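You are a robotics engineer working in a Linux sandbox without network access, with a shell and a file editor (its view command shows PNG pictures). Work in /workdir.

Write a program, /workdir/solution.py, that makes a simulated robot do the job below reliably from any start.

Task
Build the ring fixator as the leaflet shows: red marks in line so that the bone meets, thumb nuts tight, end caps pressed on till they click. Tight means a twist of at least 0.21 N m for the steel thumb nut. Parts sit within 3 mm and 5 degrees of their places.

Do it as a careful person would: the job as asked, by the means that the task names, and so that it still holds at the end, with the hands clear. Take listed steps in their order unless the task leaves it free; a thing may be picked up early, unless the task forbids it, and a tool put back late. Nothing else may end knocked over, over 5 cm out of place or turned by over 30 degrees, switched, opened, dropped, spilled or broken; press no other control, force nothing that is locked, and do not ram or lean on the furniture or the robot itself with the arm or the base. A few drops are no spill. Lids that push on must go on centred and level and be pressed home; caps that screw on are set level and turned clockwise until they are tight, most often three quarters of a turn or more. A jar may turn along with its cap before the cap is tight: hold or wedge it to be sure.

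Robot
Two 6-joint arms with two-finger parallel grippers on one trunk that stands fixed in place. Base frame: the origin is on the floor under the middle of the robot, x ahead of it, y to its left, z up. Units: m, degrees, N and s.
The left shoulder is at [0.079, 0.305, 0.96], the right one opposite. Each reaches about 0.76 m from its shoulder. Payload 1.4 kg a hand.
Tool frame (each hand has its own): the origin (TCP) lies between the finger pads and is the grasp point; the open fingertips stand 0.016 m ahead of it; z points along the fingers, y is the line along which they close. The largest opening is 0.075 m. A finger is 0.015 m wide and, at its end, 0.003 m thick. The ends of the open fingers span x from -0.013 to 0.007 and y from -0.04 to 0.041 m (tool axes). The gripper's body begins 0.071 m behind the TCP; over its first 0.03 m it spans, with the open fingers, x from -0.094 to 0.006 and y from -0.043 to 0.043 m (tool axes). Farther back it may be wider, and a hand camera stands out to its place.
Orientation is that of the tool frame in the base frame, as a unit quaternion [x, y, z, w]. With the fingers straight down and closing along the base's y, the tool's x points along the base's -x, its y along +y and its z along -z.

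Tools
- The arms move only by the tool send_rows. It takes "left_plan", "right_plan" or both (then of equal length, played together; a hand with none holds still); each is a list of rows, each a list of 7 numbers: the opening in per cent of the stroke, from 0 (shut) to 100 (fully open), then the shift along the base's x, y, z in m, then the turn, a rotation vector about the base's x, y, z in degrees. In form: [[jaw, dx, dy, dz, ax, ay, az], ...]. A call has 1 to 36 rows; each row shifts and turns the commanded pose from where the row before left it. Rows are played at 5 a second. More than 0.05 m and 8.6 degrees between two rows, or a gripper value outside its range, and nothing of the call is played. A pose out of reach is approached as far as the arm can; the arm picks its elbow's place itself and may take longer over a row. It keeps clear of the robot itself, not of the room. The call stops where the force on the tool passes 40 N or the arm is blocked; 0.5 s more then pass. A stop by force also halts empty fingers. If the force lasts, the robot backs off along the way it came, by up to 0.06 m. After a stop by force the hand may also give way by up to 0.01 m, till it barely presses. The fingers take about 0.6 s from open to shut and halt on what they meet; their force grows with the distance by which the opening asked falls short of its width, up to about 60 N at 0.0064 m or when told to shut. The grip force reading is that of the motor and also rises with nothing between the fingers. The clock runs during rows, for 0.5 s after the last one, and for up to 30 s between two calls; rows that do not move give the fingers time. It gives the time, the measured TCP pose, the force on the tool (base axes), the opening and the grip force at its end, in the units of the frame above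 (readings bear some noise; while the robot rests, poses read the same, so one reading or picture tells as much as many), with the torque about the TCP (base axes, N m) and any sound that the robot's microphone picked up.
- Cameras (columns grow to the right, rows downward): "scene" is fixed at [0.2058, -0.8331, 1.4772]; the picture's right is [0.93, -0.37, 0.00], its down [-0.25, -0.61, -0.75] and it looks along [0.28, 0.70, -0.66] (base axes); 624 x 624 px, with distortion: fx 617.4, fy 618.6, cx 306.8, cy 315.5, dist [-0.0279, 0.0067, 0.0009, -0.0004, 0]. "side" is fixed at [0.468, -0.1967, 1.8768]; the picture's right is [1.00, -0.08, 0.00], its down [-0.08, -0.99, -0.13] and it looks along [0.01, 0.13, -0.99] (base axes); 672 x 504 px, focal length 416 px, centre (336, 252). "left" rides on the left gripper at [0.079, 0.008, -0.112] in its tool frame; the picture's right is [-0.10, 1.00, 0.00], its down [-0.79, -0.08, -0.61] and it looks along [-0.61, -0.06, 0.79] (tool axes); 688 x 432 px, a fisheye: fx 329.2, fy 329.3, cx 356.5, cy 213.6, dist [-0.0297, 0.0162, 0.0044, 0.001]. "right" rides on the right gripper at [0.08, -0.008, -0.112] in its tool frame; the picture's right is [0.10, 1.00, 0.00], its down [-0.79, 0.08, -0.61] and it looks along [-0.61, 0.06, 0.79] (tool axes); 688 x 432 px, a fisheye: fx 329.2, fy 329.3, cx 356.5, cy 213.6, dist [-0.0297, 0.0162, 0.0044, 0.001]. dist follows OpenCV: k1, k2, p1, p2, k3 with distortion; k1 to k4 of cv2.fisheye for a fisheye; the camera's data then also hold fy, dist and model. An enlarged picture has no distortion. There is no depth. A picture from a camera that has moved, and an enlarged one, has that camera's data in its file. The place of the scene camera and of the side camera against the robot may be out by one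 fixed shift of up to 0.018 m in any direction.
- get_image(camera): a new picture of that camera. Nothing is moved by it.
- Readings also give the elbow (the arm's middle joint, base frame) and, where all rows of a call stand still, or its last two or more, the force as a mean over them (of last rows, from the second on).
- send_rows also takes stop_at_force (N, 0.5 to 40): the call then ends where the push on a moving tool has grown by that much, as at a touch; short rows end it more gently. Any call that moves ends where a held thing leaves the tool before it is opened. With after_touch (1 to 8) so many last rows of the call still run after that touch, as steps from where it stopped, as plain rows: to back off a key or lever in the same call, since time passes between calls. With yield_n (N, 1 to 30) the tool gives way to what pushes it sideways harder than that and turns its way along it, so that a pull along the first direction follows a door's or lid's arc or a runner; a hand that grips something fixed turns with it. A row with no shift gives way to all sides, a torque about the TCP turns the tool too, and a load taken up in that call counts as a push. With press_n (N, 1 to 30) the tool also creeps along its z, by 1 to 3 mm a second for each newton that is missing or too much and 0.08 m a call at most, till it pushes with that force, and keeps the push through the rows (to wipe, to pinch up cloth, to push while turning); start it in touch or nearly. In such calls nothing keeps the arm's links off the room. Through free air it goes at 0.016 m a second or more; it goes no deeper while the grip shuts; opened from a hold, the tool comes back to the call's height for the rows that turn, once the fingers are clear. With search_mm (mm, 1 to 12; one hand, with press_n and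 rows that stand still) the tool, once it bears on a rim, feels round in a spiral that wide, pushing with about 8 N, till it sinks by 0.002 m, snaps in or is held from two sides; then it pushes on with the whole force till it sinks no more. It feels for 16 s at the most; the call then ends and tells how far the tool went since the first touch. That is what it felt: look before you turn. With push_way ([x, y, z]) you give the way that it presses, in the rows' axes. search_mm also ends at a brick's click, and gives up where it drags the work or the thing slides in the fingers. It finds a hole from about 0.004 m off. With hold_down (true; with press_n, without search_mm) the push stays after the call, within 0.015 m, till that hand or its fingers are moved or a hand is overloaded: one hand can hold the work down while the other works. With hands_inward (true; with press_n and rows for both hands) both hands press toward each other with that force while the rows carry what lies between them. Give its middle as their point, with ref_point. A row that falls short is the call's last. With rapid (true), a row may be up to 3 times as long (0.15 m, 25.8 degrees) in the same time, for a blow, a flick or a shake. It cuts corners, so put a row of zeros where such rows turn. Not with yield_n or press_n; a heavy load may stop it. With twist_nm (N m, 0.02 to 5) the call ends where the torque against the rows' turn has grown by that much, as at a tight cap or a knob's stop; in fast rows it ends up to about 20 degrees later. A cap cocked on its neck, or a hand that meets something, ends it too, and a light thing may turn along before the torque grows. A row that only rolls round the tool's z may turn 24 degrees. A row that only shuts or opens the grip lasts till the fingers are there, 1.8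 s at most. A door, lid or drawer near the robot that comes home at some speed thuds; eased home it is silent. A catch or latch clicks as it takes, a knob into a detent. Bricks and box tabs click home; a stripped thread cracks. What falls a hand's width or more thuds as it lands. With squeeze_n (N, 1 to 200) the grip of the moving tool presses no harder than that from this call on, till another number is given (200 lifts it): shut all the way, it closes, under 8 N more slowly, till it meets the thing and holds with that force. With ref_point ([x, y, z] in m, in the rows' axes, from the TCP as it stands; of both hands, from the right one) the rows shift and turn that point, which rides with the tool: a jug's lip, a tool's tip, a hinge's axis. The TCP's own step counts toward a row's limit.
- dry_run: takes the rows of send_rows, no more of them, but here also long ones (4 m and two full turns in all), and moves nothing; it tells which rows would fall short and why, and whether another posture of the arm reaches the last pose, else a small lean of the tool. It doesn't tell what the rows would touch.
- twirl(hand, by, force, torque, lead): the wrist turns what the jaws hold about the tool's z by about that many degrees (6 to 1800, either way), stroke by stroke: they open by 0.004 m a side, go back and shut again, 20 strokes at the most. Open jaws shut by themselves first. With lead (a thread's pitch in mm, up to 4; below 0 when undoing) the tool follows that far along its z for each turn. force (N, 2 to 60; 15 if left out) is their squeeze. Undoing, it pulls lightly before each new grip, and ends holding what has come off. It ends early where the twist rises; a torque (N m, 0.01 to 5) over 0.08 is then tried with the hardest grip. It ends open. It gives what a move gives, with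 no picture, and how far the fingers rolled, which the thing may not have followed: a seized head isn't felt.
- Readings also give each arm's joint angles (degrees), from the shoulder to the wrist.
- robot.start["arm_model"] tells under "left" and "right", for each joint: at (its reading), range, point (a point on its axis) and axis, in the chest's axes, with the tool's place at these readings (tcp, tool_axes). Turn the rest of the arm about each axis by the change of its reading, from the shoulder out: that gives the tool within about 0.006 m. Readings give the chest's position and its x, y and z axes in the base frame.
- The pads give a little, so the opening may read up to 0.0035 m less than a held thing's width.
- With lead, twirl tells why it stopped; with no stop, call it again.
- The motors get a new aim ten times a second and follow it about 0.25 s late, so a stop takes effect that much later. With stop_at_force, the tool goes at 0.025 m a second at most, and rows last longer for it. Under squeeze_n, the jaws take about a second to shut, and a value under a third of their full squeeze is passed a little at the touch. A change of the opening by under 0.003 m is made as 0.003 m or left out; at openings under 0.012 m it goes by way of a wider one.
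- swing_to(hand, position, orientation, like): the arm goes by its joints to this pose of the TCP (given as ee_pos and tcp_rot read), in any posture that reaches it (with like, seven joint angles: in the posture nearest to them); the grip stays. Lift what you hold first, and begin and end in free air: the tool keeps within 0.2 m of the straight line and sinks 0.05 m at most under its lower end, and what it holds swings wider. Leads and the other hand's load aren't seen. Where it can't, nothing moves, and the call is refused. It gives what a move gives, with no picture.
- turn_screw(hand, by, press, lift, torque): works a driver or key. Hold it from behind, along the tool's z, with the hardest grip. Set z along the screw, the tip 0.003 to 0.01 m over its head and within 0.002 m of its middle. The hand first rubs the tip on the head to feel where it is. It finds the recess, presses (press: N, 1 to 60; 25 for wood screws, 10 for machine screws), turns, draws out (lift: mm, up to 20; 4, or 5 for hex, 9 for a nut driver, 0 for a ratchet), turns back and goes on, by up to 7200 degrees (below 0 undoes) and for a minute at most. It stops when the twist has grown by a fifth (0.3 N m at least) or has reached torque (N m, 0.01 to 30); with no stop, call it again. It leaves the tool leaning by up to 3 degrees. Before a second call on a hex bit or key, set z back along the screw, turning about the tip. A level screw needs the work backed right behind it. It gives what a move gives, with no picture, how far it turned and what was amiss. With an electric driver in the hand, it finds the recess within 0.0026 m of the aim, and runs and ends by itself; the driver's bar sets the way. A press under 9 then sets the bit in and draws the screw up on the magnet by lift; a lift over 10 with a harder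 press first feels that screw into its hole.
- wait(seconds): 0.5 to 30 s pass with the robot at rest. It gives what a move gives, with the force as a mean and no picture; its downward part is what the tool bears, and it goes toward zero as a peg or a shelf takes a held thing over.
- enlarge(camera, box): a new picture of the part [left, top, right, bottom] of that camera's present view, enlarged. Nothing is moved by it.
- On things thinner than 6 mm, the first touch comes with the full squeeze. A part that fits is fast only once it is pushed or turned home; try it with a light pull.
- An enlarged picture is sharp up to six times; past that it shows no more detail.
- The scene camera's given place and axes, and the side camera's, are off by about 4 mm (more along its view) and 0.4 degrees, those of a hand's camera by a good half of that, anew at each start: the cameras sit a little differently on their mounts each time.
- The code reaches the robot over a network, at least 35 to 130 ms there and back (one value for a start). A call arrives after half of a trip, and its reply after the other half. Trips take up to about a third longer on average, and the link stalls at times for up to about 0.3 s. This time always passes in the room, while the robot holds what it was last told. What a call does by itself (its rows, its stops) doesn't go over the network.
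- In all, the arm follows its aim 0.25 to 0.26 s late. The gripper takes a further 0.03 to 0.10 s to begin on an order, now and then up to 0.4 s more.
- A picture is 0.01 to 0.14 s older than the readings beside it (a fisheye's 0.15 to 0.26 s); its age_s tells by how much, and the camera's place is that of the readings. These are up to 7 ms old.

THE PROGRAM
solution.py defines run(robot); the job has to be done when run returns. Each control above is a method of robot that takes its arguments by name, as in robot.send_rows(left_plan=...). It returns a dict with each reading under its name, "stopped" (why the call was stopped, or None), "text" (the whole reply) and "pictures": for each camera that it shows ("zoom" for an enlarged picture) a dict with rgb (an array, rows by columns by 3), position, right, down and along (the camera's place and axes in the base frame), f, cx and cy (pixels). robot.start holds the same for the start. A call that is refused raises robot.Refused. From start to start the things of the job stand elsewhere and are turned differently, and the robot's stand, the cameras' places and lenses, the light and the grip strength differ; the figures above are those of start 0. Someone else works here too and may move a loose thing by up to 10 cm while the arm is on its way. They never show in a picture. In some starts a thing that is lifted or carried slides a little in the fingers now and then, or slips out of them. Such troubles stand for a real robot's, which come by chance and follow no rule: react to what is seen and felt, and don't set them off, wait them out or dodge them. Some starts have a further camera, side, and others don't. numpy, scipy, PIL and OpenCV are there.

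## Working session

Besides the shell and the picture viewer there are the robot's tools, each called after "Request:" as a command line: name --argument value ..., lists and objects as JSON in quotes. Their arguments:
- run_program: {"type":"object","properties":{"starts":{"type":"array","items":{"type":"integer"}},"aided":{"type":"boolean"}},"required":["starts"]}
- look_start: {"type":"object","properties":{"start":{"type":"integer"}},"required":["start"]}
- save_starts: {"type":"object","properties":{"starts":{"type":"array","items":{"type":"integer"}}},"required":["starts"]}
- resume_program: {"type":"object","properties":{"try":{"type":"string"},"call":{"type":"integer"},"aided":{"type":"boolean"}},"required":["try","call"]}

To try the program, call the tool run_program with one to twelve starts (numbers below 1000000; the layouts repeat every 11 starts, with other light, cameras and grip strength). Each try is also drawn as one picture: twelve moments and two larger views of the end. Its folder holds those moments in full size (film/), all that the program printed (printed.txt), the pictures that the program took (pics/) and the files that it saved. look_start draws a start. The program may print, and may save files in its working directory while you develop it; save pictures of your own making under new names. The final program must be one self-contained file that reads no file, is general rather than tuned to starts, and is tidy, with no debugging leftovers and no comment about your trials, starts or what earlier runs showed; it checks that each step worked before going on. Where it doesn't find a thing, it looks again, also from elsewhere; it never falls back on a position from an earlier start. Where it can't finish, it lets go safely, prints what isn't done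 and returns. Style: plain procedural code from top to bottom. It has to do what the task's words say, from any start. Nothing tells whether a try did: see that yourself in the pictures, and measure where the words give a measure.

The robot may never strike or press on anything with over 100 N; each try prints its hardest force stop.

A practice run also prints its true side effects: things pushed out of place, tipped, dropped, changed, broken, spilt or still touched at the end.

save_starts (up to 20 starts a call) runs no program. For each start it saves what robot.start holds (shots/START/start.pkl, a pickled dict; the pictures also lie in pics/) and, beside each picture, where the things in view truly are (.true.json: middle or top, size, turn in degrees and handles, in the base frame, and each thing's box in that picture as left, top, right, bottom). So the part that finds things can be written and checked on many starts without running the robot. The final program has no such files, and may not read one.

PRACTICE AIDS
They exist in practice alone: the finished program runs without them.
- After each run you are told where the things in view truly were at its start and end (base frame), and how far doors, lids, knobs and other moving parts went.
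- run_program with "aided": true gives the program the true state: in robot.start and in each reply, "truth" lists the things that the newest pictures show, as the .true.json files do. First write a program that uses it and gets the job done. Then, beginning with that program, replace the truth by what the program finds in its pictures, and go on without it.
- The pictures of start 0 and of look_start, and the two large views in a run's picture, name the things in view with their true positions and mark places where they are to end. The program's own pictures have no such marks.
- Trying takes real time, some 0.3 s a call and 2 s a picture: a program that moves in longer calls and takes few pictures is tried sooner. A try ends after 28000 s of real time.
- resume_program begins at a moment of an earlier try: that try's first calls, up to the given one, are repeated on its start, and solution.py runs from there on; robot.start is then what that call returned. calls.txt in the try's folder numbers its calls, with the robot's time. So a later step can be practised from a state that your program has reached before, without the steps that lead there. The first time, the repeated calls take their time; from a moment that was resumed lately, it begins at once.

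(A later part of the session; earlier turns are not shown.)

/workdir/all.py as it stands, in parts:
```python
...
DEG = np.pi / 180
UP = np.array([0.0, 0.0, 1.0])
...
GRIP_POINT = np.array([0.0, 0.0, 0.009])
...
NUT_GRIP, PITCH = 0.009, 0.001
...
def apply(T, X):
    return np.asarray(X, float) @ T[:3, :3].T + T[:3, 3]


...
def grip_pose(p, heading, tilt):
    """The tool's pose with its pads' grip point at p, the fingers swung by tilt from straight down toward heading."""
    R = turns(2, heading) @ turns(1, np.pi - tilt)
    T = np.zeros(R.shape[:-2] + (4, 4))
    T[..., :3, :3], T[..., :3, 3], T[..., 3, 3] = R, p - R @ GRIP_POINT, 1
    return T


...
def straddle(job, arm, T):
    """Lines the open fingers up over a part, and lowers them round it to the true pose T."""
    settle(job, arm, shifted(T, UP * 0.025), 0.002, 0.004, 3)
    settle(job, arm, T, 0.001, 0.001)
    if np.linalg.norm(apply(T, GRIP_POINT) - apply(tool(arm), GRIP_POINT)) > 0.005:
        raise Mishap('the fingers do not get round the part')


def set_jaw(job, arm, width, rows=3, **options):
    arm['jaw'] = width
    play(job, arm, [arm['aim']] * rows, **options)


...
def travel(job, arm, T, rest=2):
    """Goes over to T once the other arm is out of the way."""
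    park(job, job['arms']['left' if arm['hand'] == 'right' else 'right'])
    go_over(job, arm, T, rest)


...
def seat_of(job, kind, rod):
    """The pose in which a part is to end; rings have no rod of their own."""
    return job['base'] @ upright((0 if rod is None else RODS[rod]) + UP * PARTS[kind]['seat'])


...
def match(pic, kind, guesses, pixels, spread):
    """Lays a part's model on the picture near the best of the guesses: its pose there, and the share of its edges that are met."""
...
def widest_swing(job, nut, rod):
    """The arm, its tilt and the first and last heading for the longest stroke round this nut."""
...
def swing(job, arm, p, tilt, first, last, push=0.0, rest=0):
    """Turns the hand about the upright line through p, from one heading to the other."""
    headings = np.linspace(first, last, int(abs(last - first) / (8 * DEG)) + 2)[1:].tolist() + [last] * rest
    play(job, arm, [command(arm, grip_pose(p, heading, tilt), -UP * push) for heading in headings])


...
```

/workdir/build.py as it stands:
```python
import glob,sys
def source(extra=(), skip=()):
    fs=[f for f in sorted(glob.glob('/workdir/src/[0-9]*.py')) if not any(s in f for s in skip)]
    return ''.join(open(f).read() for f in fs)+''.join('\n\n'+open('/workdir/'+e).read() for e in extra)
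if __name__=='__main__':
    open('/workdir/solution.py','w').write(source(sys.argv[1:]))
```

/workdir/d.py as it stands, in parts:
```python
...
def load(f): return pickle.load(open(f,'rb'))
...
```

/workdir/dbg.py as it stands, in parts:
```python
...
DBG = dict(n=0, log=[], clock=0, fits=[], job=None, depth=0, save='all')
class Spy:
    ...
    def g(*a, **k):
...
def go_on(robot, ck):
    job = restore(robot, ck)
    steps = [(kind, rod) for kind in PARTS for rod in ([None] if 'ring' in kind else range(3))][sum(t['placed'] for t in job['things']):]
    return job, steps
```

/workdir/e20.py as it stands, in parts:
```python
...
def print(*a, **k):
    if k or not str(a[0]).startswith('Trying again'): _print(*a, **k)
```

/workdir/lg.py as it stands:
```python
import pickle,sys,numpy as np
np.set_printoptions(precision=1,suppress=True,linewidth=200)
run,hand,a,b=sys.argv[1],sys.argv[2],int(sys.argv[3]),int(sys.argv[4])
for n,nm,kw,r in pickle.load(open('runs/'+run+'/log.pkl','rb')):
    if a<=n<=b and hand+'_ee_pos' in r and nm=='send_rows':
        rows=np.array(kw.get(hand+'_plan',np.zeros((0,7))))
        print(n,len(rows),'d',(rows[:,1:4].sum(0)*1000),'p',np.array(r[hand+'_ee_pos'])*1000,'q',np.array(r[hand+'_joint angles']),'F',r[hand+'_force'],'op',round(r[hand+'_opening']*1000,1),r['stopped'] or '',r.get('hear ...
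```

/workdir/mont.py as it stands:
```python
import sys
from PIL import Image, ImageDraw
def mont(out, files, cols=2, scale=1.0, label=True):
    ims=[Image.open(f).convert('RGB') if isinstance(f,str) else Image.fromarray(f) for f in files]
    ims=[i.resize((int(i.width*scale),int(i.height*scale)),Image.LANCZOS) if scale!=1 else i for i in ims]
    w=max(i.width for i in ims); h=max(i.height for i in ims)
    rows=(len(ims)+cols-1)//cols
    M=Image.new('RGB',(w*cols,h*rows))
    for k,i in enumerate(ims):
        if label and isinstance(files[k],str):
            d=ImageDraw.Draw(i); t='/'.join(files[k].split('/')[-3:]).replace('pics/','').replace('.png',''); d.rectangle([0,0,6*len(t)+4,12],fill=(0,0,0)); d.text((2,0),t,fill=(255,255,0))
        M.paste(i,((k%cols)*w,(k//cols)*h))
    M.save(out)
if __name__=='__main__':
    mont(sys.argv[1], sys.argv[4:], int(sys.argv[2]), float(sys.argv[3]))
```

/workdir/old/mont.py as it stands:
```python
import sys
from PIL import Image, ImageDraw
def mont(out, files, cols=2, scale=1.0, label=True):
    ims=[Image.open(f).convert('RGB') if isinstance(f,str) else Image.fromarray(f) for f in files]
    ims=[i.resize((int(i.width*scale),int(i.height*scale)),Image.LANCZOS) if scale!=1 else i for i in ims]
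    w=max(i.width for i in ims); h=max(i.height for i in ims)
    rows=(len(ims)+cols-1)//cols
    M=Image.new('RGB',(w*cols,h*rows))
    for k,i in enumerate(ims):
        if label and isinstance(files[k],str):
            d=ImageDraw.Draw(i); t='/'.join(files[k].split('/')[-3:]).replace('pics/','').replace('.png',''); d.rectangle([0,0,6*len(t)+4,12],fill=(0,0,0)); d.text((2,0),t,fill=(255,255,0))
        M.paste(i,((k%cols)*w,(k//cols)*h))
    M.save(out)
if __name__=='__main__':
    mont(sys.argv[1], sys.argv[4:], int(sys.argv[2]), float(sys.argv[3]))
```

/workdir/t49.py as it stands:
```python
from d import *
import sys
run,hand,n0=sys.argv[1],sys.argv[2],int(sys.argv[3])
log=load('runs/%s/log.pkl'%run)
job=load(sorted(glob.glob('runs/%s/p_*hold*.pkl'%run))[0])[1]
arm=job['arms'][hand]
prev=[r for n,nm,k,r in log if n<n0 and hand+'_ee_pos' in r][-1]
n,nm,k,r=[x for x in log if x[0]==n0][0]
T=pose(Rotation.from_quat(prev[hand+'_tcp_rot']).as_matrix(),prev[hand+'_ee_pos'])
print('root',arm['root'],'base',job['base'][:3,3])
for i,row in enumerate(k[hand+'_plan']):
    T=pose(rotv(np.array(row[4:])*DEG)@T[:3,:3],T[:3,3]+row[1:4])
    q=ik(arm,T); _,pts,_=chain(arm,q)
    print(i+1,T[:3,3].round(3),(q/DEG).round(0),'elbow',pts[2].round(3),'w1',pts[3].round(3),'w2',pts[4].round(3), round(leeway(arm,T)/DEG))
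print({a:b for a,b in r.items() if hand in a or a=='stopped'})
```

View /workdir/runs/030_start70/film.png

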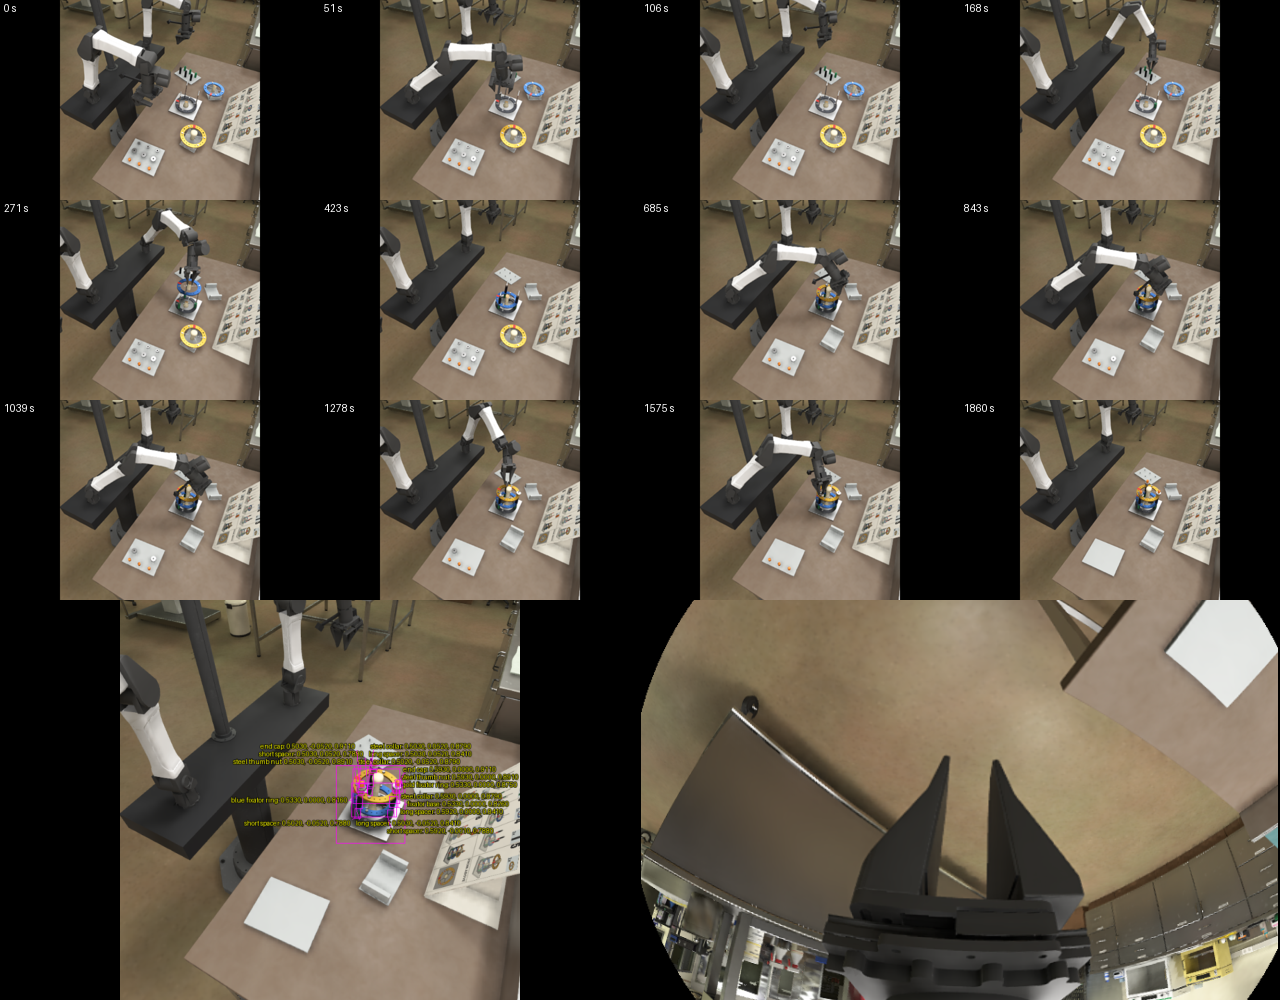

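```bash
cd /workdir && for s in 68 70 71 74 75; do echo == $s; grep "twists\| swing" runs/030_start$s/trace.txt | awk '/swing/{print; n=0; next} {buf[n++%3]=$0} /last/{for(i=n-3;i<n;i++) print buf[i%3]}' | cut -c1-330; done
```

```text
== 68
[471 722s]  swing right [ 50.  25. -13.]
[712 1081s]   twists [0.28]
[716 1087s]   twists [0.38]
[723 1096s]   last twists [0.26, 0.36, 0.39]
[751 1136s]  swing left [ 60.  28. -94.]
[917 1441s]   twists [0.14, 0.14, 0.12, 0.05, 0.13, 0.08, 0.16, 0.18, 0.24, 0.27, 0.29, 0.2, 0.19, 0.07, 0.18, 0.24, 0.27, 0.24, 0.27, 0.25, 0.11, 0.06, 0.21, 0.16, 0.21, 0.31, 0.23, 0.08, 0.02, 0.03, 0.07]
[951 1490s]   twists [0.08, 0.24, 0.19, 0.18, 0.23, 0.14, 0.07, 0.06, 0.23, 0.23, 0.27, 0.32, 0.26, 0.15, 0.09, 0.26, 0.22, 0.26, 0.27, 0.26, 0.19, 0.12, 0.1, 0.18, 0.26, 0.3, 0.21, 0.18, 0.1, 0.09, 0.01]
[986 1536s]   last twists [-0.04, 0.19, 0.19, 0.19, 0.21, 0.18, 0.2, 0.11, 0.06, 0.19, 0.27, 0.32, 0.27, 0.18, 0.19, 0.11, 0.24, 0.21, 0.22, 0.3, 0.28, 0.22, 0.15, 0.1, 0.23, 0.22, 0.27, 0.27, 0.27, 0.06, 0.19]
[1018 1591s]  swing right [ 60.  91. -49.]
[1127 1799s]   twists [0.08, 0.1, 0.04, 0.08]
[1142 1823s]   twists [0.05, 0.06, 0.57, 0.16, 0.16, 0.13, 0.04, 0.08, 0.1, 0.21, 0.24, 0.15]
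[1181 1876s]   last twists [0.07, 0.03, 0.13, 0.25, 0.19, 0.2, 0.22, 0.13, 0.02, 0.16, 0.26, 0.29, 0.22, 0.23, 0.21, 0.08, 0.14, 0.14, 0.27, 0.32, 0.24, 0.24, 0.14, 0.12, 0.12, 0.11, 0.22, 0.23, 0.22, 0.18, 0.21, 0.01, 0.06, 0.16, 0.17]
== 70
[415 656s]  swing right [40. 46.  8.]
[436 688s]  swing right [40. 46.  8.]
[517 808s]  swing right [40. 46.  8.]
[667 1033s]   twists [0.13]
[671 1039s]   twists [0.44]
[678 1049s]   last twists [0.24, 0.34, 0.4]
[708 1094s]  swing left [ 60.  40. -97.]
[833 1337s]   twists [0.05, 0.02, 0.13, 0.08, 0.05, 0.01, 0.15, 0.19, 0.11, 0.15, 0.13, 0.14]
[870 1390s]   twists [0.13, -0.05, -0.02, 0.2, 0.23, 0.26, 0.26, 0.28, 0.18, 0.11, 0.09, 0.04, 0.27, 0.24, 0.29, 0.3, 0.21, 0.18, 0.14, 0.09, 0.13, 0.23, 0.28, 0.18, 0.2, 0.19, 0.23, 0.21, 0.2, 0.34, 0.24, 0.16, 0.15, 0.23]
[908 1442s]   last twists [0.19, 0.13, 0.12, 0.14, -0.01, 0.08, 0.23, 0.28, 0.25, 0.23, 0.14, 0.19, 0.12, 0.27, 0.24, 0.35, 0.31, 0.22, 0.14, 0.18, 0.14, 0.2, 0.24, 0.26, 0.22, 0.15, 0.13, 0.04, 0.17, 0.17, 0.33, 0.23, 0.12, 0.2]
[935 1491s]  swing right [ 40. 100. -40.]
[1037 1687s]   twists [0.05, 0.04, 0.05, 0.03]
[1044 1701s]   twists [0.03, -0.02, 0.01, 0.07]
[1052 1712s]   last twists [0.06, 0.06, 0.68, 0.34]
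== 71
[423 668s]  swing right [50. 25. -4.]
[755 1132s]   twists [0.2, 0.16, 0.16, 0.16, 0.12, 0.12, 0.17, 0.15]
[766 1148s]   twists [0.06, 0.06, 0.15, 0.11, 0.12, 0.15, 0.14, 0.17]
[773 1157s]   last twists [0.42, 0.46, 0.35]
[797 1192s]  swing left [  50.   37. -100.]
[907 1410s]   twists [0.04, 0.07, 0.05, 0.05]
[914 1424s]   twists [-0.04, 0.06, 0.1, 0.18]
[934 1451s]   last twists [0.17, 0.03, 0.01, -0.04, 0.13, 0.21, 0.36, 0.26, 0.25, 0.25, 0.23, 0.16, 0.11, 0.29, 0.32, 0.41]
[970 1512s]  swing right [ 50.  94. -40.]
[1067 1712s]   twists [0.03, 0.02, 0.05]
[1073 1724s]   twists [0.06, 0.02, 0.1]
[1080 1733s]   last twists [0.61, 0.26, 0.23]
== 74
[443 723s]  swing left [ 40.  19. -46.]
[613 1014s]   twists [0.01, 0.03]
[618 1022s]   twists [0.1, 0.14]
[625 1032s]   last twists [0.47, 0.28, 0.22]
[650 1071s]  swing left [ 40.  52. -88.]
[761 1292s]   twists [0.04, 0.06, 0.05, 0.03]
[784 1327s]   twists [0.06, 0.29, 0.17, 0.14, 0.13, 0.09, 0.2, 0.21, 0.24, 0.24, 0.28, 0.26, 0.21, 0.13, 0.04, 0.09, 0.17, 0.21, 0.2, 0.22]
[809 1361s]   last twists [0.05, 0.07, 0.12, 0.19, 0.34, 0.17, 0.16, 0.17, 0.1, 0.13, 0.18, 0.33, 0.31, 0.28, 0.19, 0.16, 0.11, 0.09, 0.27, 0.31, 0.37]
[835 1408s]  swing left [ 35.  31. -88.]
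[943 1618s]   twists [0.03, 0.01, 0.0]
[949 1629s]   twists [0.02, 0.03, 0.14]
[960 1644s]   last twists [0.29, 0.16, 0.0, 0.16, 0.33, 0.41, 0.3]
== 75
[412 660s]  swing right [ 50.  25. -13.]
[653 1032s]   twists [0.39]
[666 1051s]   twists [0.26, 0.33, 0.31, 0.24, 0.18, 0.14, 0.05, 0.16, 0.23, 0.19]
[680 1071s]   last twists [0.2, 0.31, 0.31, 0.26, 0.16, 0.26, 0.02, 0.1, 0.23, 0.19]
[707 1112s]  swing left [ 55.  40. -97.]
[951 1540s]   twists [0.17, 0.16, 0.06, 0.03, -0.04, 0.22, 0.28, 0.24, 0.25, 0.26, 0.03, 0.06, 0.19, 0.22, 0.27, 0.22, 0.25, 0.1, 0.1, 0.15, 0.21, 0.25, 0.26, 0.2, 0.12, 0.1, 0.01, 0.13, 0.19, 0.28, 0.28, 0.16, 0.2, 0.05]
[988 1595s]   twists [0.17, 0.22, 0.2, 0.07, 0.07, 0.04, 0.29, 0.24, 0.31, 0.22, 0.08, 0.12, 0.07, 0.19, 0.26, 0.33, 0.25, 0.24, 0.19, 0.1, 0.12, 0.23, 0.33, 0.3, 0.15, 0.23, 0.1, -0.03, 0.23, 0.18, 0.24, 0.2, 0.2, 0.08]
[1026 1648s]   last twists [0.22, 0.21, 0.17, 0.1, 0.03, 0.01, 0.24, 0.26, 0.24, 0.28, 0.19, 0.1, 0.06, 0.11, 0.27, 0.22, 0.29, 0.28, 0.19, 0.13, 0.08, 0.18, 0.25, 0.28, 0.28, 0.2, 0.12, 0.1, -0.01, 0.23, 0.31, 0.27, 0.22, 0.15]
[1059 1706s]  swing right [ 50. 100. -40.]
[1167 1920s]   twists [0.06, 0.03, 0.05, 0.04]
[1190 1955s]   twists [0.03, 0.22, 0.15, 0.1, 0.2, 0.23, 0.2, 0.22, 0.18, 0.25, 0.24, 0.21, 0.17, 0.06, 0.1, 0.16, 0.2, 0.18, 0.25, 0.16]
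[1199 1968s]   last twists [-0.03, 0.12, 0.28, 0.5, 0.15]
```

```bash
cd /workdir && cat > t55.py <<'E'
from d import *
import re,sys
run=sys.argv[1]; which=int(sys.argv[2]); back=int(sys.argv[3])
L=open('runs/'+run+'/trace.txt').read().split('\n')
end=[int(re.match(r'\[(\d+)',l).group(1)) for l in L if 'last twists' in l][which]
for n,nm,k,r in load('runs/'+run+'/log.pkl'):
    if end-back<=n<=end and nm=='send_rows':
        h=[h for h in ('left','right') if h+'_plan' in k][0]
        R=Rotation.from_quat(r[h+'_tcp_rot']).as_matrix()
        nuts=[(t['yaw'],t['centre'][2]) for t in r.get('truth',[]) if 'nut' in t['name'] and t['centre'][2]>0.85]
        print(n,len(k[h+'_plan']),'head %.1f'%(np.arctan2(R[1,1],R[0,1])/DEG-90),'p',(np.array(r[h+'_ee_pos'])+R@GRIP_POINT).round(4),'F',r[h+'_force'],'T',r[h+'_torque'],'op %.1f'%(1000*r[h+'_opening']),r[h+'_grip_force'],nuts)
E
python3 t55.py 029_start65 0 22; python3 t55.py 029_start66 0 16; python3 t55.py 030_start68 1 24
```

```text
800 3 head -62.6 p [0.5984 0.1994 0.8897] F [-0.5, 1.2, 1.0] T [0.0, -0.04, 0.01] op 42.2 0.1 [(74.0, 0.892)]
801 13 head 29.0 p [0.5938 0.2033 0.8923] F [-1.1, 0.7, -0.4] T [0.03, 0.02, 0.01] op 42.2 0.0 [(74.0, 0.892)]
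802 1 head 29.5 p [0.5948 0.2034 0.8922] F [0.2, -0.2, 0.7] T [-0.1, -0.1, -0.06] op 26.4 47.8 [(74.0, 0.892)]
803 4 head -0.7 p [0.5978 0.2028 0.8908] F [-3.4, 1.7, 2.1] T [-0.01, -0.1, 0.07] op 26.4 47.2 [(45.0, 0.892)]
804 4 head -31.8 p [0.5998 0.201  0.8909] F [-2.5, -0.5, 1.9] T [0.06, 0.1, 0.07] op 26.4 47.4 [(14.0, 0.892)]
805 4 head -62.5 p [0.5998 0.1982 0.8914] F [-4.1, 0.2, -0.9] T [-0.04, -0.14, 0.07] op 26.4 46.7 [(-17.0, 0.891)]
806 3 head -62.6 p [0.599  0.1988 0.8901] F [-0.4, 0.2, 0.5] T [-0.03, 0.02, 0.01] op 42.2 0.0 [(-17.0, 0.892)]
807 13 head 29.1 p [0.5941 0.2034 0.8931] F [2.5, -1.1, 0.4] T [0.02, 0.09, 0.01] op 42.2 0.0 [(-17.0, 0.892)]
808 1 head 29.3 p [0.5942 0.203  0.8934] F [2.7, -1.9, 3.1] T [0.16, 0.24, 0.01] op 26.4 48.0 [(-17.0, 0.891)]
809 4 head -0.5 p [0.5968 0.2015 0.8919] F [-0.3, 0.1, 3.3] T [-0.21, 0.0, 0.03] op 26.4 47.4 [(-45.0, 0.891)]
810 4 head -31.2 p [0.5989 0.2014 0.8915] F [-2.0, -0.9, 0.7] T [-0.04, -0.03, 0.09] op 26.4 46.6 [(-75.0, 0.891)]
811 4 head -61.1 p [0.5996 0.1984 0.8919] F [-3.2, -0.7, 0.7] T [0.08, 0.03, 0.28] op 26.4 45.6 [(-102.0, 0.891)]
812 3 head -62.3 p [0.5952 0.1999 0.8847] F [-1.5, 0.6, 0.9] T [-0.01, 0.01, 0.0] op 42.2 0.1 [(-102.0, 0.891)]
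813 13 head 29.3 p [0.5939 0.2033 0.8917] F [-0.7, 0.7, 0.3] T [-0.02, -0.02, 0.0] op 42.2 0.1 [(-102.0, 0.891)]
814 1 head 29.4 p [0.5944 0.203  0.8912] F [0.5, -1.4, 0.6] T [0.18, 0.21, 0.01] op 26.4 44.6 [(-102.0, 0.891)]
815 4 head 27.2 p [0.5946 0.2031 0.8908] F [-0.5, -0.1, 1.7] T [-0.09, -0.12, 0.15] op 26.4 43.8 [(-103.0, 0.891)]
816 4 head 23.5 p [0.5952 0.2036 0.8909] F [0.2, -1.2, 2.5] T [-0.06, -0.03, 0.28] op 26.4 44.2 [(-106.0, 0.891)]
817 4 head 19.8 p [0.5957 0.2038 0.8909] F [0.7, -0.5, 1.6] T [0.02, -0.07, 0.31] op 26.4 43.9 [(-110.0, 0.891)]
818 4 head 16.0 p [0.5963 0.2038 0.8906] F [-0.3, 0.2, 1.9] T [-0.07, -0.11, 0.31] op 26.4 44.6 [(-113.0, 0.891)]
819 4 head 12.1 p [0.5972 0.2036 0.8906] F [0.5, -0.2, 2.7] T [-0.08, -0.04, 0.35] op 26.4 46.0 [(-114.0, 0.891)]
820 2 head 12.3 p [0.5973 0.2021 0.8911] F [2.3, -0.6, 2.2] T [0.02, 0.16, 0.0] op 26.4 45.9 [(-114.0, 0.891)]
821 4 head 12.2 p [0.5974 0.2032 0.8907] F [0.1, -0.5, 0.5] T [0.02, 0.03, 0.0] op 42.5 0.1 [(-114.0, 0.891)]
822 4 head 12.2 p [0.5959 0.203  0.9211] F [0.1, 0.4, -0.5] T [-0.03, -0.03, 0.01] op 42.5 0.1 [(-114.0, 0.891)]
763 1 head 46.8 p [ 0.5966 -0.0975  0.8936] F [-0.5, -0.6, 0.8] T [0.05, 0.07, 0.07] op 26.5 47.8 [(7.0, 0.891)]
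764 4 head 44.3 p [ 0.5964 -0.0982  0.893 ] F [-0.5, -0.4, 1.2] T [-0.03, 0.04, 0.19] op 26.5 47.7 [(5.0, 0.891)]
765 4 head 40.8 p [ 0.5963 -0.0976  0.8932] F [0.3, -0.7, 3.7] T [-0.02, -0.02, 0.27] op 26.5 47.2 [(2.0, 0.891)]
766 4 head 36.9 p [ 0.5962 -0.0977  0.8932] F [0.6, -0.2, 0.7] T [0.01, 0.0, 0.26] op 26.5 47.7 [(-2.0, 0.891)]
767 4 head 33.2 p [ 0.5963 -0.0978  0.8932] F [1.2, -0.6, 2.0] T [-0.02, 0.0, 0.34] op 26.5 48.0 [(-5.0, 0.891)]
768 4 head 29.1 p [ 0.597  -0.0977  0.893 ] F [1.1, -0.2, 2.1] T [-0.09, -0.08, 0.28] op 26.7 48.3 [(-6.0, 0.891)]
769 4 head 24.4 p [ 0.5978 -0.0978  0.8927] F [-1.9, 0.1, 2.3] T [-0.04, -0.07, 0.1] op 26.7 49.0 [(-6.0, 0.891)]
770 4 head 20.4 p [ 0.5976 -0.0981  0.8928] F [2.0, -0.6, 2.8] T [0.0, -0.02, 0.11] op 26.7 48.5 [(-6.0, 0.891)]
771 4 head 15.8 p [ 0.5974 -0.0981  0.8931] F [0.1, 1.6, 1.2] T [-0.1, -0.1, -0.03] op 26.5 46.8 [(-6.0, 0.891)]
772 4 head 12.3 p [ 0.5969 -0.0986  0.8929] F [0.4, -0.5, 0.5] T [-0.03, 0.03, 0.19] op 26.2 44.9 [(-6.0, 0.891)]
773 4 head 9.2 p [ 0.597  -0.0988  0.893 ] F [0.8, 0.0, 0.4] T [-0.14, -0.01, 0.23] op 26.2 45.1 [(-6.0, 0.891)]
774 4 head 5.1 p [ 0.5969 -0.099   0.893 ] F [2.1, 0.4, 0.2] T [-0.2, 0.06, 0.28] op 26.2 45.9 [(-10.0, 0.891)]
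775 4 head 1.2 p [ 0.5971 -0.0992  0.8932] F [0.7, -0.2, 2.2] T [-0.14, 0.09, 0.35] op 26.2 46.3 [(-12.0, 0.891)]
776 4 head -2.8 p [ 0.5969 -0.0996  0.8932] F [0.3, -1.5, 1.8] T [-0.04, 0.01, 0.37] op 26.5 46.6 [(-14.0, 0.891)]
777 2 head -2.8 p [ 0.5974 -0.0998  0.8937] F [-0.6, -0.4, 2.6] T [0.01, 0.03, 0.07] op 26.5 46.4 [(-14.0, 0.891)]
778 4 head -2.8 p [ 0.5972 -0.1001  0.8923] F [0.3, -0.3, -0.1] T [0.0, 0.02, 0.01] op 42.5 0.0 [(-14.0, 0.891)]
779 4 head -2.8 p [ 0.5962 -0.1002  0.9249] F [-0.6, -1.0, -0.9] T [-0.03, -0.01, -0.03] op 42.5 0.0 [(-14.0, 0.891)]
962 4 head -13.3 p [ 0.5519 -0.0057  0.9009] F [1.3, -1.1, -0.1] T [0.0, -0.1, 0.19] op 26.3 44.8 []
963 4 head -17.1 p [ 0.5519 -0.0058  0.9009] F [0.5, -0.7, 1.5] T [-0.07, 0.03, 0.27] op 26.3 45.2 []
964 4 head -20.8 p [ 0.5518 -0.0056  0.9009] F [0.3, -1.2, 1.1] T [-0.01, 0.05, 0.32] op 26.6 45.8 []
965 4 head -24.9 p [ 0.5523 -0.0056  0.9011] F [1.1, -1.7, 1.8] T [0.0, 0.03, 0.27] op 26.6 47.3 []
966 4 head -29.2 p [ 0.5525 -0.0059  0.9012] F [0.4, -1.7, 2.1] T [0.01, 0.03, 0.18] op 27.0 48.1 []
967 4 head -33.6 p [ 0.553  -0.0063  0.9011] F [0.7, -1.7, 0.3] T [-0.09, -0.04, 0.19] op 26.6 47.6 []
968 4 head -37.7 p [ 0.5531 -0.0065  0.9011] F [1.7, -1.7, 0.4] T [-0.05, 0.01, 0.11] op 26.6 46.4 []
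969 4 head -41.6 p [ 0.5536 -0.0072  0.9012] F [4.4, -3.9, 0.4] T [0.07, 0.0, 0.24] op 26.3 44.7 []
970 4 head -45.4 p [ 0.5539 -0.0075  0.901 ] F [2.0, -2.7, 0.3] T [-0.05, 0.07, 0.21] op 26.3 44.9 []
971 4 head -48.7 p [ 0.5536 -0.0071  0.901 ] F [1.9, -2.9, 0.0] T [-0.04, 0.04, 0.22] op 26.3 45.4 []
972 4 head -53.0 p [ 0.5535 -0.007   0.9009] F [1.2, -1.3, 0.0] T [-0.03, 0.03, 0.3] op 26.6 46.9 []
973 4 head -57.0 p [ 0.554  -0.0072  0.9006] F [0.6, -0.8, 0.1] T [0.0, 0.07, 0.28] op 26.6 47.5 []
974 4 head -61.4 p [ 0.554  -0.0076  0.9001] F [0.3, -1.8, 0.2] T [0.01, 0.0, 0.22] op 27.0 48.0 []
975 4 head -65.6 p [ 0.554  -0.0078  0.9   ] F [1.4, -1.3, 0.2] T [-0.1, 0.12, 0.15] op 26.6 48.3 []
976 4 head -70.2 p [ 0.5543 -0.0092  0.9001] F [1.2, -1.3, 0.0] T [-0.08, 0.11, 0.1] op 26.6 46.3 []
977 4 head -73.7 p [ 0.5544 -0.0097  0.8999] F [0.1, -2.5, -1.1] T [-0.03, 0.0, 0.23] op 26.3 45.1 []
978 4 head -77.5 p [ 0.5543 -0.0099  0.8994] F [0.4, -1.3, -0.4] T [0.07, 0.11, 0.22] op 26.3 45.2 []
979 4 head -81.4 p [ 0.554  -0.0094  0.8993] F [-1.3, -1.2, 1.2] T [0.02, 0.05, 0.27] op 26.6 46.5 []
980 4 head -85.3 p [ 0.5537 -0.0091  0.8989] F [-0.5, -1.0, 0.4] T [0.07, 0.06, 0.27] op 26.6 46.7 []
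981 4 head -90.0 p [ 0.5536 -0.0101  0.8987] F [-1.5, -0.9, 0.3] T [0.04, -0.08, 0.27] op 27.0 47.8 []
982 4 head -94.6 p [ 0.5533 -0.0107  0.8985] F [1.3, -1.5, 1.4] T [0.04, 0.19, 0.06] op 26.6 47.2 []
983 4 head -96.9 p [ 0.5531 -0.0109  0.8981] F [-1.3, -0.6, 0.4] T [-0.01, -0.16, 0.19] op 26.6 47.2 []
984 1 head -96.9 p [ 0.5533 -0.0112  0.8989] F [4.6, -0.7, 1.1] T [0.04, 0.21, -0.03] op 26.6 47.5 []
985 4 head -97.0 p [ 0.5533 -0.0114  0.8986] F [0.2, -0.6, -0.7] T [0.05, -0.01, -0.03] op 41.8 0.0 []
986 4 head -96.9 p [ 0.5535 -0.0106  0.9406] F [-1.7, 1.2, -0.3] T [0.03, 0.01, -0.02] op 41.8 0.0 []
```

```bash
cd /workdir && cat > t56.py <<'E'
from d import *
import re,sys
for tr in sorted(glob.glob('runs/%s_*/trace.txt'%sys.argv[1])):
    run=os.path.dirname(tr); log=load(run+'/log.pkl'); g={}
    for n,nm,k,r in log:
        if 'squeeze_n' in k:
            h=[h for h in ('left','right') if h+'_plan' in k][0]
            if r[h+'_opening']>0.024 and r[h+'_opening']<0.029: g.setdefault((h[0],k['squeeze_n']),[]).append((r[h+'_grip_force'],r[h+'_opening']*1000))
    print(run[5:],{k:np.median(v,axis=0).round(1).tolist() for k,v in sorted(g.items())})
E
python3 t56.py 030; grep -n "squeeze_n" old/src_v1/* old/*.py e1[0-9].py 2>/dev/null | cut -c1-170 | head -20
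```

```text
030_start67 {('l', 50): [45.8, 26.4], ('l', 200): [57.8, 26.4]}
030_start68 {('l', 50): [46.5, 26.6], ('r', 50): [46.0, 26.6], ('r', 200): [59.2, 26.3]}
030_start69 {('l', 50): [52.9, 26.5], ('r', 50): [52.9, 26.9], ('r', 200): [52.9, 26.9]}
030_start70 {('l', 50): [51.0, 26.6], ('r', 50): [51.0, 26.6], ('r', 200): [51.1, 26.6]}
030_start71 {('l', 50): [48.0, 26.6], ('r', 50): [48.3, 26.6], ('r', 200): [55.9, 26.6]}
030_start72 {('l', 50): [48.5, 26.7], ('l', 200): [56.0, 26.2]}
030_start73 {('l', 50): [50.0, 26.7], ('r', 50): [49.9, 26.4], ('r', 200): [50.3, 26.7]}
030_start74 {('l', 50): [45.7, 26.7], ('l', 200): [58.1, 26.7], ('r', 200): [57.6, 26.4]}
030_start75 {('l', 50): [44.8, 26.8], ('r', 50): [44.5, 26.8], ('r', 200): [56.8, 26.8]}
030_start76 {('l', 50): [47.4, 26.7], ('l', 200): [60.1, 26.8], ('r', 200): [59.6, 26.1]}
030_start77 {('r', 50): [47.3, 26.7], ('r', 200): [60.1, 26.7]}
old/src_v1/70_handle.py:67:    set_jaw(job, arm, 0, 1, squeeze_n=200)
old/src_v1/70_handle.py:274:        set_jaw(job, arm, 0, 1, squeeze_n=50)
e13.py:24:            set_jaw(job, arm, 0, 1, squeeze_n=25)
e14.py:17:        set_jaw(job, arm, 0, 1, squeeze_n=200)
```

```bash
cd /workdir && cat > t57.py <<'E'
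import glob,re,sys,numpy as np
for tr in sorted(glob.glob('runs/%s_*/trace.txt'%sys.argv[1])):
    S=[]
    for l in open(tr):
        if ' swing' in l: head=l.split('swing')[1].strip(); S=[]
        if 'twists' in l:
            S.append(eval(l.split('twists')[1]))
            if 'last' in l:
                n=sum(len(s)<=4 and max(s)<0.11 for s in S); free=np.concatenate(S[:max(n-1,1)])
                allv=np.concatenate(S[-3:]); m3=[np.median(allv[i:i+3]) for i in range(len(allv)-2)]
                print(tr[5:16],'%-26s'%head,'strokes',len(S),'free %.2f+-%.2f'%(np.median(free),free.std()),'best median3 %.2f'%max(m3),'small steps',sum(len(s) for s in S if len(s)>4))
E
python3 t57.py 030; grep -A40 "swing right \[50. 25. -4" runs/030_start71/trace.txt | grep -c twists;  grep twists runs/030_start71/trace.txt | head -76 | tail -22 | sed 's/.*twists//' | tr '\n' ' '
```

```text
030_start67 left [ 35.  61. -85.]      strokes 16 free 0.04+-0.02 best median3 0.33 small steps 23
030_start67 left [  15.   91. -103.]   strokes 12 free 0.03+-0.02 best median3 0.34 small steps 61
030_start67 left [  15.   67. -112.]   strokes 13 free 0.05+-0.02 best median3 0.39 small steps 0
030_start68 right [ 50.  25. -13.]     strokes 61 free 0.06+-0.03 best median3 0.36 small steps 0
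030_start68 left [ 60.  28. -94.]      strokes 21 free 0.03+-0.03 best median3 0.28 small steps 115
030_start68 right [ 60.  91. -49.]     strokes 17 free 0.04+-0.03 best median3 0.27 small steps 47
030_start69 left [ 50.  13. -25.]      strokes 60 free 0.04+-0.02 best median3 0.37 small steps 10
030_start69 left [  45.   40. -100.]   strokes 16 free 0.04+-0.03 best median3 0.29 small steps 7
030_start69 right [ 50. 100. -40.]     strokes 17 free 0.04+-0.03 best median3 0.29 small steps 36
030_start70 right [40. 46.  8.]        strokes 38 free 0.03+-0.03 best median3 0.34 small steps 0
030_start70 left [ 60.  40. -97.]      strokes 18 free 0.03+-0.02 best median3 0.31 small steps 80
030_start70 right [ 40. 100. -40.]     strokes 16 free 0.04+-0.03 best median3 0.34 small steps 0
030_start71 right [50. 25. -4.]        strokes 82 free 0.05+-0.02 best median3 0.42 small steps 16
030_start71 left [  50.   37. -100.]   strokes 17 free 0.04+-0.02 best median3 0.32 small steps 16
030_start71 right [ 50.  94. -40.]     strokes 17 free 0.04+-0.03 best median3 0.26 small steps 0
030_start72 left [ 35.  58. -70.]      strokes 18 free 0.05+-0.03 best median3 0.47 small steps 0
030_start72 left [ 30.  79. -79.]      strokes 14 free 0.04+-0.02 best median3 0.34 small steps 12
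030_start72 left [ 35.  61. -91.]      strokes 15 free 0.04+-0.02 best median3 0.33 small steps 10
030_start73 right [ 35.  73. -22.]     strokes 24 free 0.04+-0.02 best median3 0.37 small steps 7
030_start73 left [  50.   34. -109.]   strokes 16 free 0.03+-0.03 best median3 0.30 small steps 9
030_start73 right [ 35. 100. -49.]     strokes 15 free 0.04+-0.02 best median3 0.34 small steps 6
030_start74 left [ 40.  19. -46.]      strokes 35 free 0.04+-0.02 best median3 0.28 small steps 0
030_start74 left [ 40.  52. -88.]      strokes 17 free 0.04+-0.03 best median3 0.31 small steps 41
030_start74 left [ 35.  31. -88.]      strokes 19 free 0.05+-0.03 best median3 0.33 small steps 7
030_start75 right [ 50.  25. -13.]     strokes 61 free 0.04+-0.02 best median3 0.33 small steps 20
030_start75 left [ 55.  40. -97.]      strokes 22 free 0.03+-0.02 best median3 0.30 small steps 182
030_start75 right [ 50. 100. -40.]     strokes 17 free 0.04+-0.02 best median3 0.28 small steps 25
030_start76 left [ 35.  37. -58.]      strokes 24 free 0.05+-0.03 best median3 0.40 small steps 6
030_start76 left [ 35.  67. -79.]      strokes 16 free 0.04+-0.03 best median3 0.30 small steps 9
030_start76 left [ 35.  49. -88.]      strokes 17 free 0.05+-0.02 best median3 0.36 small steps 12
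030_start77 right [ 40.  46. -22.]     strokes 33 free 0.04+-0.03 best median3 0.34 small steps 6
030_start77 right [ 35.  91. -31.]     strokes 19 free 0.04+-0.03 best median3 0.35 small steps 0
030_start77 right [ 40.  91. -55.]     strokes 16 free 0.04+-0.02 best median3 0.33 small steps 28
40
 [0.01]  [0.08]  [0.06]  [0.04]  [0.09]  [0.07]  [0.06]  [0.05]  [0.03]  [0.04]  [0.09]  [0.08]  [0.07]  [0.04]  [0.05]  [0.03]  [0.0]  [0.03]  [0.08]  [0.06]  [0.09]  [0.1] 
```

```bash
cd /workdir && python3 -c "
import pickle
for f in ('75/ck_thumb_nut2','70/ck_end_cap0'): print(f,pickle.load(open('runs/030_start%s.pkl'%f,'rb'))[0])" 2>&1 | tail -2; cat > e21.py <<'E'
CK, ROD = '/workdir/runs/030_start75/ck_thumb_nut2.pkl', 1
def nut_yaw(job, rod):
    p = seat_of(job, 'thumb nut', rod)[:3, 3]
    return [t['yaw'] for t in DBG.get('truth', []) if 'nut' in t['name'] and np.hypot(*(t['centre'] - p)[:2]) < 0.03]
def main(robot):
    job, steps = go_on(robot._r, CK)
    nut = [t for t in job['things'] if t['kind'] == 'thumb nut' and t['rod'] == ROD][0]
    arm, tilt, first, last = widest_swing(job, nut, ROD)
    p0 = apply(nut['pose'], UP * NUT_GRIP); arm['jaw'] = 0.042
    first, last = first - 30 * DEG, first - 94 * DEG
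    travel(job, arm, grip_pose(p0 + UP * 0.035, first, tilt))
    for squeeze, deep, dz, fast in ((50, 0, 0, 0), (200, 0, 0, 0), (200, 0, 0.002, 0), (200, 0.005, 0, 0), (200, 0.009, 0, 0), (200, 0, 0, 1), (200, 0.009, 0, 1), (200, 0.009, 0, 0)):
        p = p0 + UP * dz; GRIP_POINT[2] = 0.009 - deep
        straddle(job, arm, grip_pose(p, first, tilt))
        set_jaw(job, arm, 0, 1, squeeze_n=squeeze); y0 = nut_yaw(job, ROD); tw = []; op = arm['opening']
        hs = np.linspace(first, last, 3 if fast else 17)
        for a, b in zip(hs, hs[1:]):
            swing(job, arm, p, tilt, a, b, 1.5, 0 if fast else 3); tw.append(float(arm['torque'][2]))
        print(squeeze, deep, dz, fast, 'yaw', y0, nut_yaw(job, ROD), op, tw, arm['heard']); DBG.pop('tw', 0)
        set_jaw(job, arm, 0.042, 3)
        swing(job, arm, p, tilt, last, first, rest=1)
E
python3 build.py dbg.py e21.py
```

```text
75/ck_thumb_nut2 1033
70/ck_end_cap0 1055
```

Request:
resume_program --try "030_start75" --call 1033 --aided true

```text
start 75: the program ran to its end; ended at 1899 s after 144 calls; force stops 0; side effects: none; picture: runs/031_start75/film.png
truly, at the start (base frame, m): fixator base middle [0.533, 0.0, 0.826], turned -90.0 degrees; blue fixator ring middle [0.548, 0.2, 0.788], turned -35.0 degrees; gold fixator ring middle [0.529, -0.235, 0.786], turned -165.0 degrees; long spacer middle [0.46, 0.368, 0.775], turned -93.0 degrees; short spacer middle [0.463, 0.423, 0.768], turned -93.0 degrees; steel collar middle [0.498, -0.377, 0.752], turned -83.0 degrees; long spacer middle [0.514, 0.365, 0.775], turned -93.0 degrees; short spacer middle [0.517, 0.42, 0.768], turned -93.0 degrees; steel collar middle [0.552, -0.371, 0.752], turned -83.0 degrees; long spacer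 middle [0.569, 0.362, 0.775], turned -93.0 degrees; short spacer middle [0.572, 0.417, 0.768], turned -93.0 degrees; steel collar middle [0.607, -0.364, 0.752], turned -83.0 degrees; steel thumb nut middle [0.503, -0.427, 0.755], turned -83.0 degrees; end cap middle [0.509, -0.477, 0.756], turned -83.0 degrees; steel thumb nut middle [0.558, -0.42, 0.755], turned -83.0 degrees; end cap middle [0.564, -0.47, 0.756], turned -83.0 degrees
truly, at the end (base frame, m): fixator base middle [0.532, 0.0, 0.826], turned -90.0 degrees; blue fixator ring middle [0.533, 0.001, 0.816], turned -90.0 degrees; gold fixator ring middle [0.532, 0.0, 0.875], turned -90.0 degrees; long spacer middle [0.502, -0.052, 0.841], turned -64.0 degrees; short spacer middle [0.502, -0.051, 0.788], turned -81.0 degrees; steel collar middle [0.592, 0.0, 0.879], turned 27.0 degrees; long spacer middle [0.503, 0.053, 0.841], turned -66.0 degrees; short spacer middle [0.593, 0.0, 0.788], turned -72.0 degrees; steel collar middle [0.501, -0.051, 0.879], turned 20.0 degrees; long spacer middle [0.593, 0.0, 0.841], turned -65.0 degrees; short spacer middle [0.503, 0.053, 0.788], turned -88.0 degrees; steel collar middle [0.502, 0.052, 0.879], turned 19.0 degrees; steel thumb nut middle [0.503, 0.053, 0.891], turned -16.0 degrees; end cap middle [0.509, -0.477, 0.756], turned -83.0 degrees; steel thumb nut middle [0.558, -0.42, 0.755], turned -83.0 degrees; end cap middle [0.564, -0.47, 0.756], turned -83.0 degrees
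50 0 0 0 yaw [-5.0] [-7.0] 0.026 [0.25, 0.28, 0.25, 0.23, 0.19, 0.06, 0.04, 0.22, 0.35, 0.28, 0.28, 0.24, 0.09, -0.01, 0.05, 0.21] 
200 0 0 0 yaw [-7.0] [-9.0] 0.0264 [0.2, 0.29, 0.3, 0.26, 0.25, 0.17, 0.04, 0.14, 0.35, 0.44, 0.3, 0.29, 0.19, 0.07, -0.05, 0.24] 
200 0 0.002 0 yaw [-9.0] [-10.0] 0.0264 [0.23, 0.34, 0.29, 0.32, 0.25, 0.19, 0.08, 0.09, 0.18, 0.37, 0.36, 0.27, 0.25, 0.17, 0.05, 0.0] 
200 0.005 0 0 yaw [-10.0] [-13.0] 0.0264 [-0.04, 0.3, 0.39, 0.41, 0.36, 0.23, 0.14, 0.0, 0.17, 0.28, 0.4, 0.45, 0.33, 0.22, 0.14, 0.22] 
200 0.009 0 0 yaw [-12.0] [-14.0] 0.0266 [0.07, 0.1, 0.27, 0.29, 0.33, 0.28, 0.12, 0.08, 0.27, 0.31, 0.28, 0.39, 0.3, 0.22, 0.11, 0.14] 
200 0 0 1 yaw [-14.0] [-14.0] 0.0266 [0.17, 0.15] 
200 0.009 0 1 yaw [-14.0] [-14.0] 0.0268 [0.14, 0.14] 
200 0.009 0 0 yaw [-14.0] [-16.0] 0.0268 [-0.05, 0.13, 0.37, 0.32, 0.33, 0.29, 0.2, 0.16, 0.17, 0.26, 0.31, 0.38, 0.36, 0.24, 0.19, 0.12] 
calls 1177 clock 1898.8
```

```bash
cd /workdir && python3 t49.py 030_start70 right 433 | cut -c1-420;  python3 t49.py 030_start70 right 514 | cut -c1-420; python3 lg.py 030_start70 right 420 433 | cut -c1-170; grep -h "^\[\(433\|514\) " runs/030_start70/trace.txt | cut -c1-300; grep "^\[4[12][0-9] " runs/030_start70/trace.txt | cut -c1-200
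```

```text
root [ 0.0599 -0.2999  0.9602] base [0.552  0.0038 0.735 ]
1 [0.588 0.008 0.926] [33. 52. 49. 36. 16. 19.] elbow [ 0.252 -0.174  1.121] w1 [ 0.463 -0.036  1.13 ] w2 [ 0.504 -0.009  1.075] 41
2 [0.588 0.008 0.926] [33. 52. 49. 36. 16. 19.] elbow [ 0.252 -0.174  1.121] w1 [ 0.463 -0.036  1.13 ] w2 [ 0.504 -0.009  1.075] 41
3 [0.588 0.008 0.926] [33. 52. 49. 36. 16. 19.] elbow [ 0.252 -0.174  1.121] w1 [ 0.463 -0.036  1.13 ] w2 [ 0.504 -0.009  1.075] 41
{'stopped': None, 'right_ee_pos': [0.5885, 0.0076, 0.926], 'right_tcp_rot': [-0.061, 0.923, 0.041, 0.379], 'right_force': [0.3, 0.0, 0.8], 'right_mean force': [0.78, 0.58, 0.16], 'right_torque': [0.03, 0.01, 0.03], 'right_opening': 0.0418, 'right_grip_force': 0.1, 'right_joint angles': [33.2, 52.3, 0.0, 49.5, 35.8, 106.1, 19.3], 'right_elbow': [0.252, -0.175, 1.121], 'right hand out of reach, approached as far as the
root [ 0.0599 -0.2999  0.9602] base [0.552  0.0038 0.735 ]
1 [0.589 0.008 0.926] [33. 53. 49. 36. 16. 19.] elbow [ 0.253 -0.174  1.12 ] w1 [ 0.464 -0.037  1.13 ] w2 [ 0.505 -0.009  1.075] 40
2 [0.589 0.008 0.926] [33. 53. 49. 36. 16. 19.] elbow [ 0.253 -0.174  1.12 ] w1 [ 0.464 -0.037  1.13 ] w2 [ 0.505 -0.009  1.075] 40
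3 [0.589 0.008 0.926] [33. 53. 49. 36. 16. 19.] elbow [ 0.253 -0.174  1.12 ] w1 [ 0.464 -0.037  1.13 ] w2 [ 0.505 -0.009  1.075] 40
{'stopped': None, 'right_ee_pos': [0.5895, 0.0075, 0.926], 'right_tcp_rot': [-0.064, 0.923, 0.042, 0.377], 'right_force': [0.3, -0.7, -0.1], 'right_mean force': [1.16, 0.92, 0.45], 'right_torque': [-0.03, 0.02, 0.01], 'right_opening': 0.0421, 'right_grip_force': 0.1, 'right_joint angles': [33.0, 52.7, 0.0, 48.7, 36.2, 105.7, 19.0], 'right_elbow': [0.253, -0.175, 1.12], 'right hand out of reach, approached as far as t
420 7 d [-0.5 -0.2  1.3] p [588.4   2.3 918. ] q [ 27.4  51.7   0.   52.   34.1  77.8 -14. ] F [0.8, 0.9, 0.3] op 41.8  
421 7 d [0.1 0.3 1. ] p [587.8   2.  918.6] q [ 27.4  51.5   0.   52.2  34.1  77.8 -13.9] F [0.7, 0.9, 0.8] op 41.8  
422 7 d [0.6 0.6 0.5] p [589.1   2.7 922.4] q [ 27.4  51.6   0.   51.4  34.4  77.8 -13.9] F [-1.0, -0.4, 0.8] op 41.8  
423 1 d [0. 0. 0.] p [588.2   3.5 921.2] q [ 27.5  51.4   0.   52.   33.9  77.5 -13.9] F [-1.2, -0.4, -0.4] op 26.3  
424 5 d [ -7.9   1.9 -14.5] p [585.8   7.6 919.7] q [ 33.1  52.6   0.   50.   36.  105.4  20. ] F [-2.4, -0.8, 0.6] op 26.3  
425 3 d [0. 0. 0.] p [582.1   5.4 911.5] q [ 33.1  53.5   0.   49.1  37.8 105.4  20.2] F [-0.3, -1.0, -0.5] op 42.5  
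426 6 d [ 7.4 -1.8 12. ] p [589.6   4.5 927.4] q [ 27.6  50.6   0.   52.8  32.8  78.  -13.4] F [-0.6, -0.2, 0.3] op 42.5  
427 1 d [0. 0. 0.] p [589.8   4.3 925.5] q [ 27.6  51.1   0.   52.1  33.5  77.9 -13.8] F [0.6, 0.5, 1.0] op 26.6  
428 5 d [ -6.8   0.8 -12.1] p [588.3   7.1 923.8] q [ 33.1  52.7   0.   49.   36.4 105.9  19.7] F [-2.5, -1.0, 0.9] op 26.6  
429 3 d [0. 0. 0.] p [582.8   5.2 911.8] q [ 33.1  53.8   0.   48.6  38.2 105.5  20.1] F [-0.8, -1.1, 0.6] op 41.8  
430 6 d [ 6.8 -0.8 12. ] p [588.6   5.1 926.4] q [ 27.7  50.6   0.   52.8  33.   78.1 -13.5] F [-3.2, -0.9, -0.6] op 41.8  
431 1 d [0. 0. 0.] p [589.7   4.2 925.9] q [ 27.7  50.7   0.   52.7  32.9  78.4 -13.6] F [-0.2, -0.5, 1.2] op 26.6  
432 5 d [ -6.8   0.8 -12.1] p [588.1   8.1 925.5] q [ 33.3  52.4   0.   49.4  36.  106.   19.5] F [3.0, 2.3, 3.1] op 26.6  
433 3 d [0. 0. 0.] p [588.5   7.6 926. ] q [ 33.2  52.3   0.   49.5  35.8 106.1  19.3] F [0.3, 0.0, 0.8] op 41.8  
[433 686s] RIGHT HAND OUT OF REACH, APPROACHED AS FAR AS THE ARM CAN: row 1 (row 1: the arm can't take that pose from this posture; short by 0.0 m and 3.0 degrees)
[433 686s] !! Mishap in play: the right arm was stopped (out of reach)
[433 686s] >> recover
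[433 686s] >> empty_hands
[514 805s] RIGHT HAND OUT OF REACH, APPROACHED AS FAR AS THE ARM CAN: row 1 (row 1: the arm can't take that pose from this posture; short by 0.0 m and 3.0 degrees)
[514 805s] !! Mishap in play: the right arm was stopped (out of reach)
[514 805s] >> recover
[514 805s] >> empty_hands
[414 656s]  frame 0.69 [-0.7 -0.1  0.1]
[415 656s]  height 0.85 6.0 colour 1.00
[415 656s]  swing right [40. 46.  8.]
[422 670s]  unsettled [-0.5  0.  -3. ] [ 0.09 -0.07 -0.15 -0.07  0.09  0.12]
[426 676s]   twists [0.06]
```

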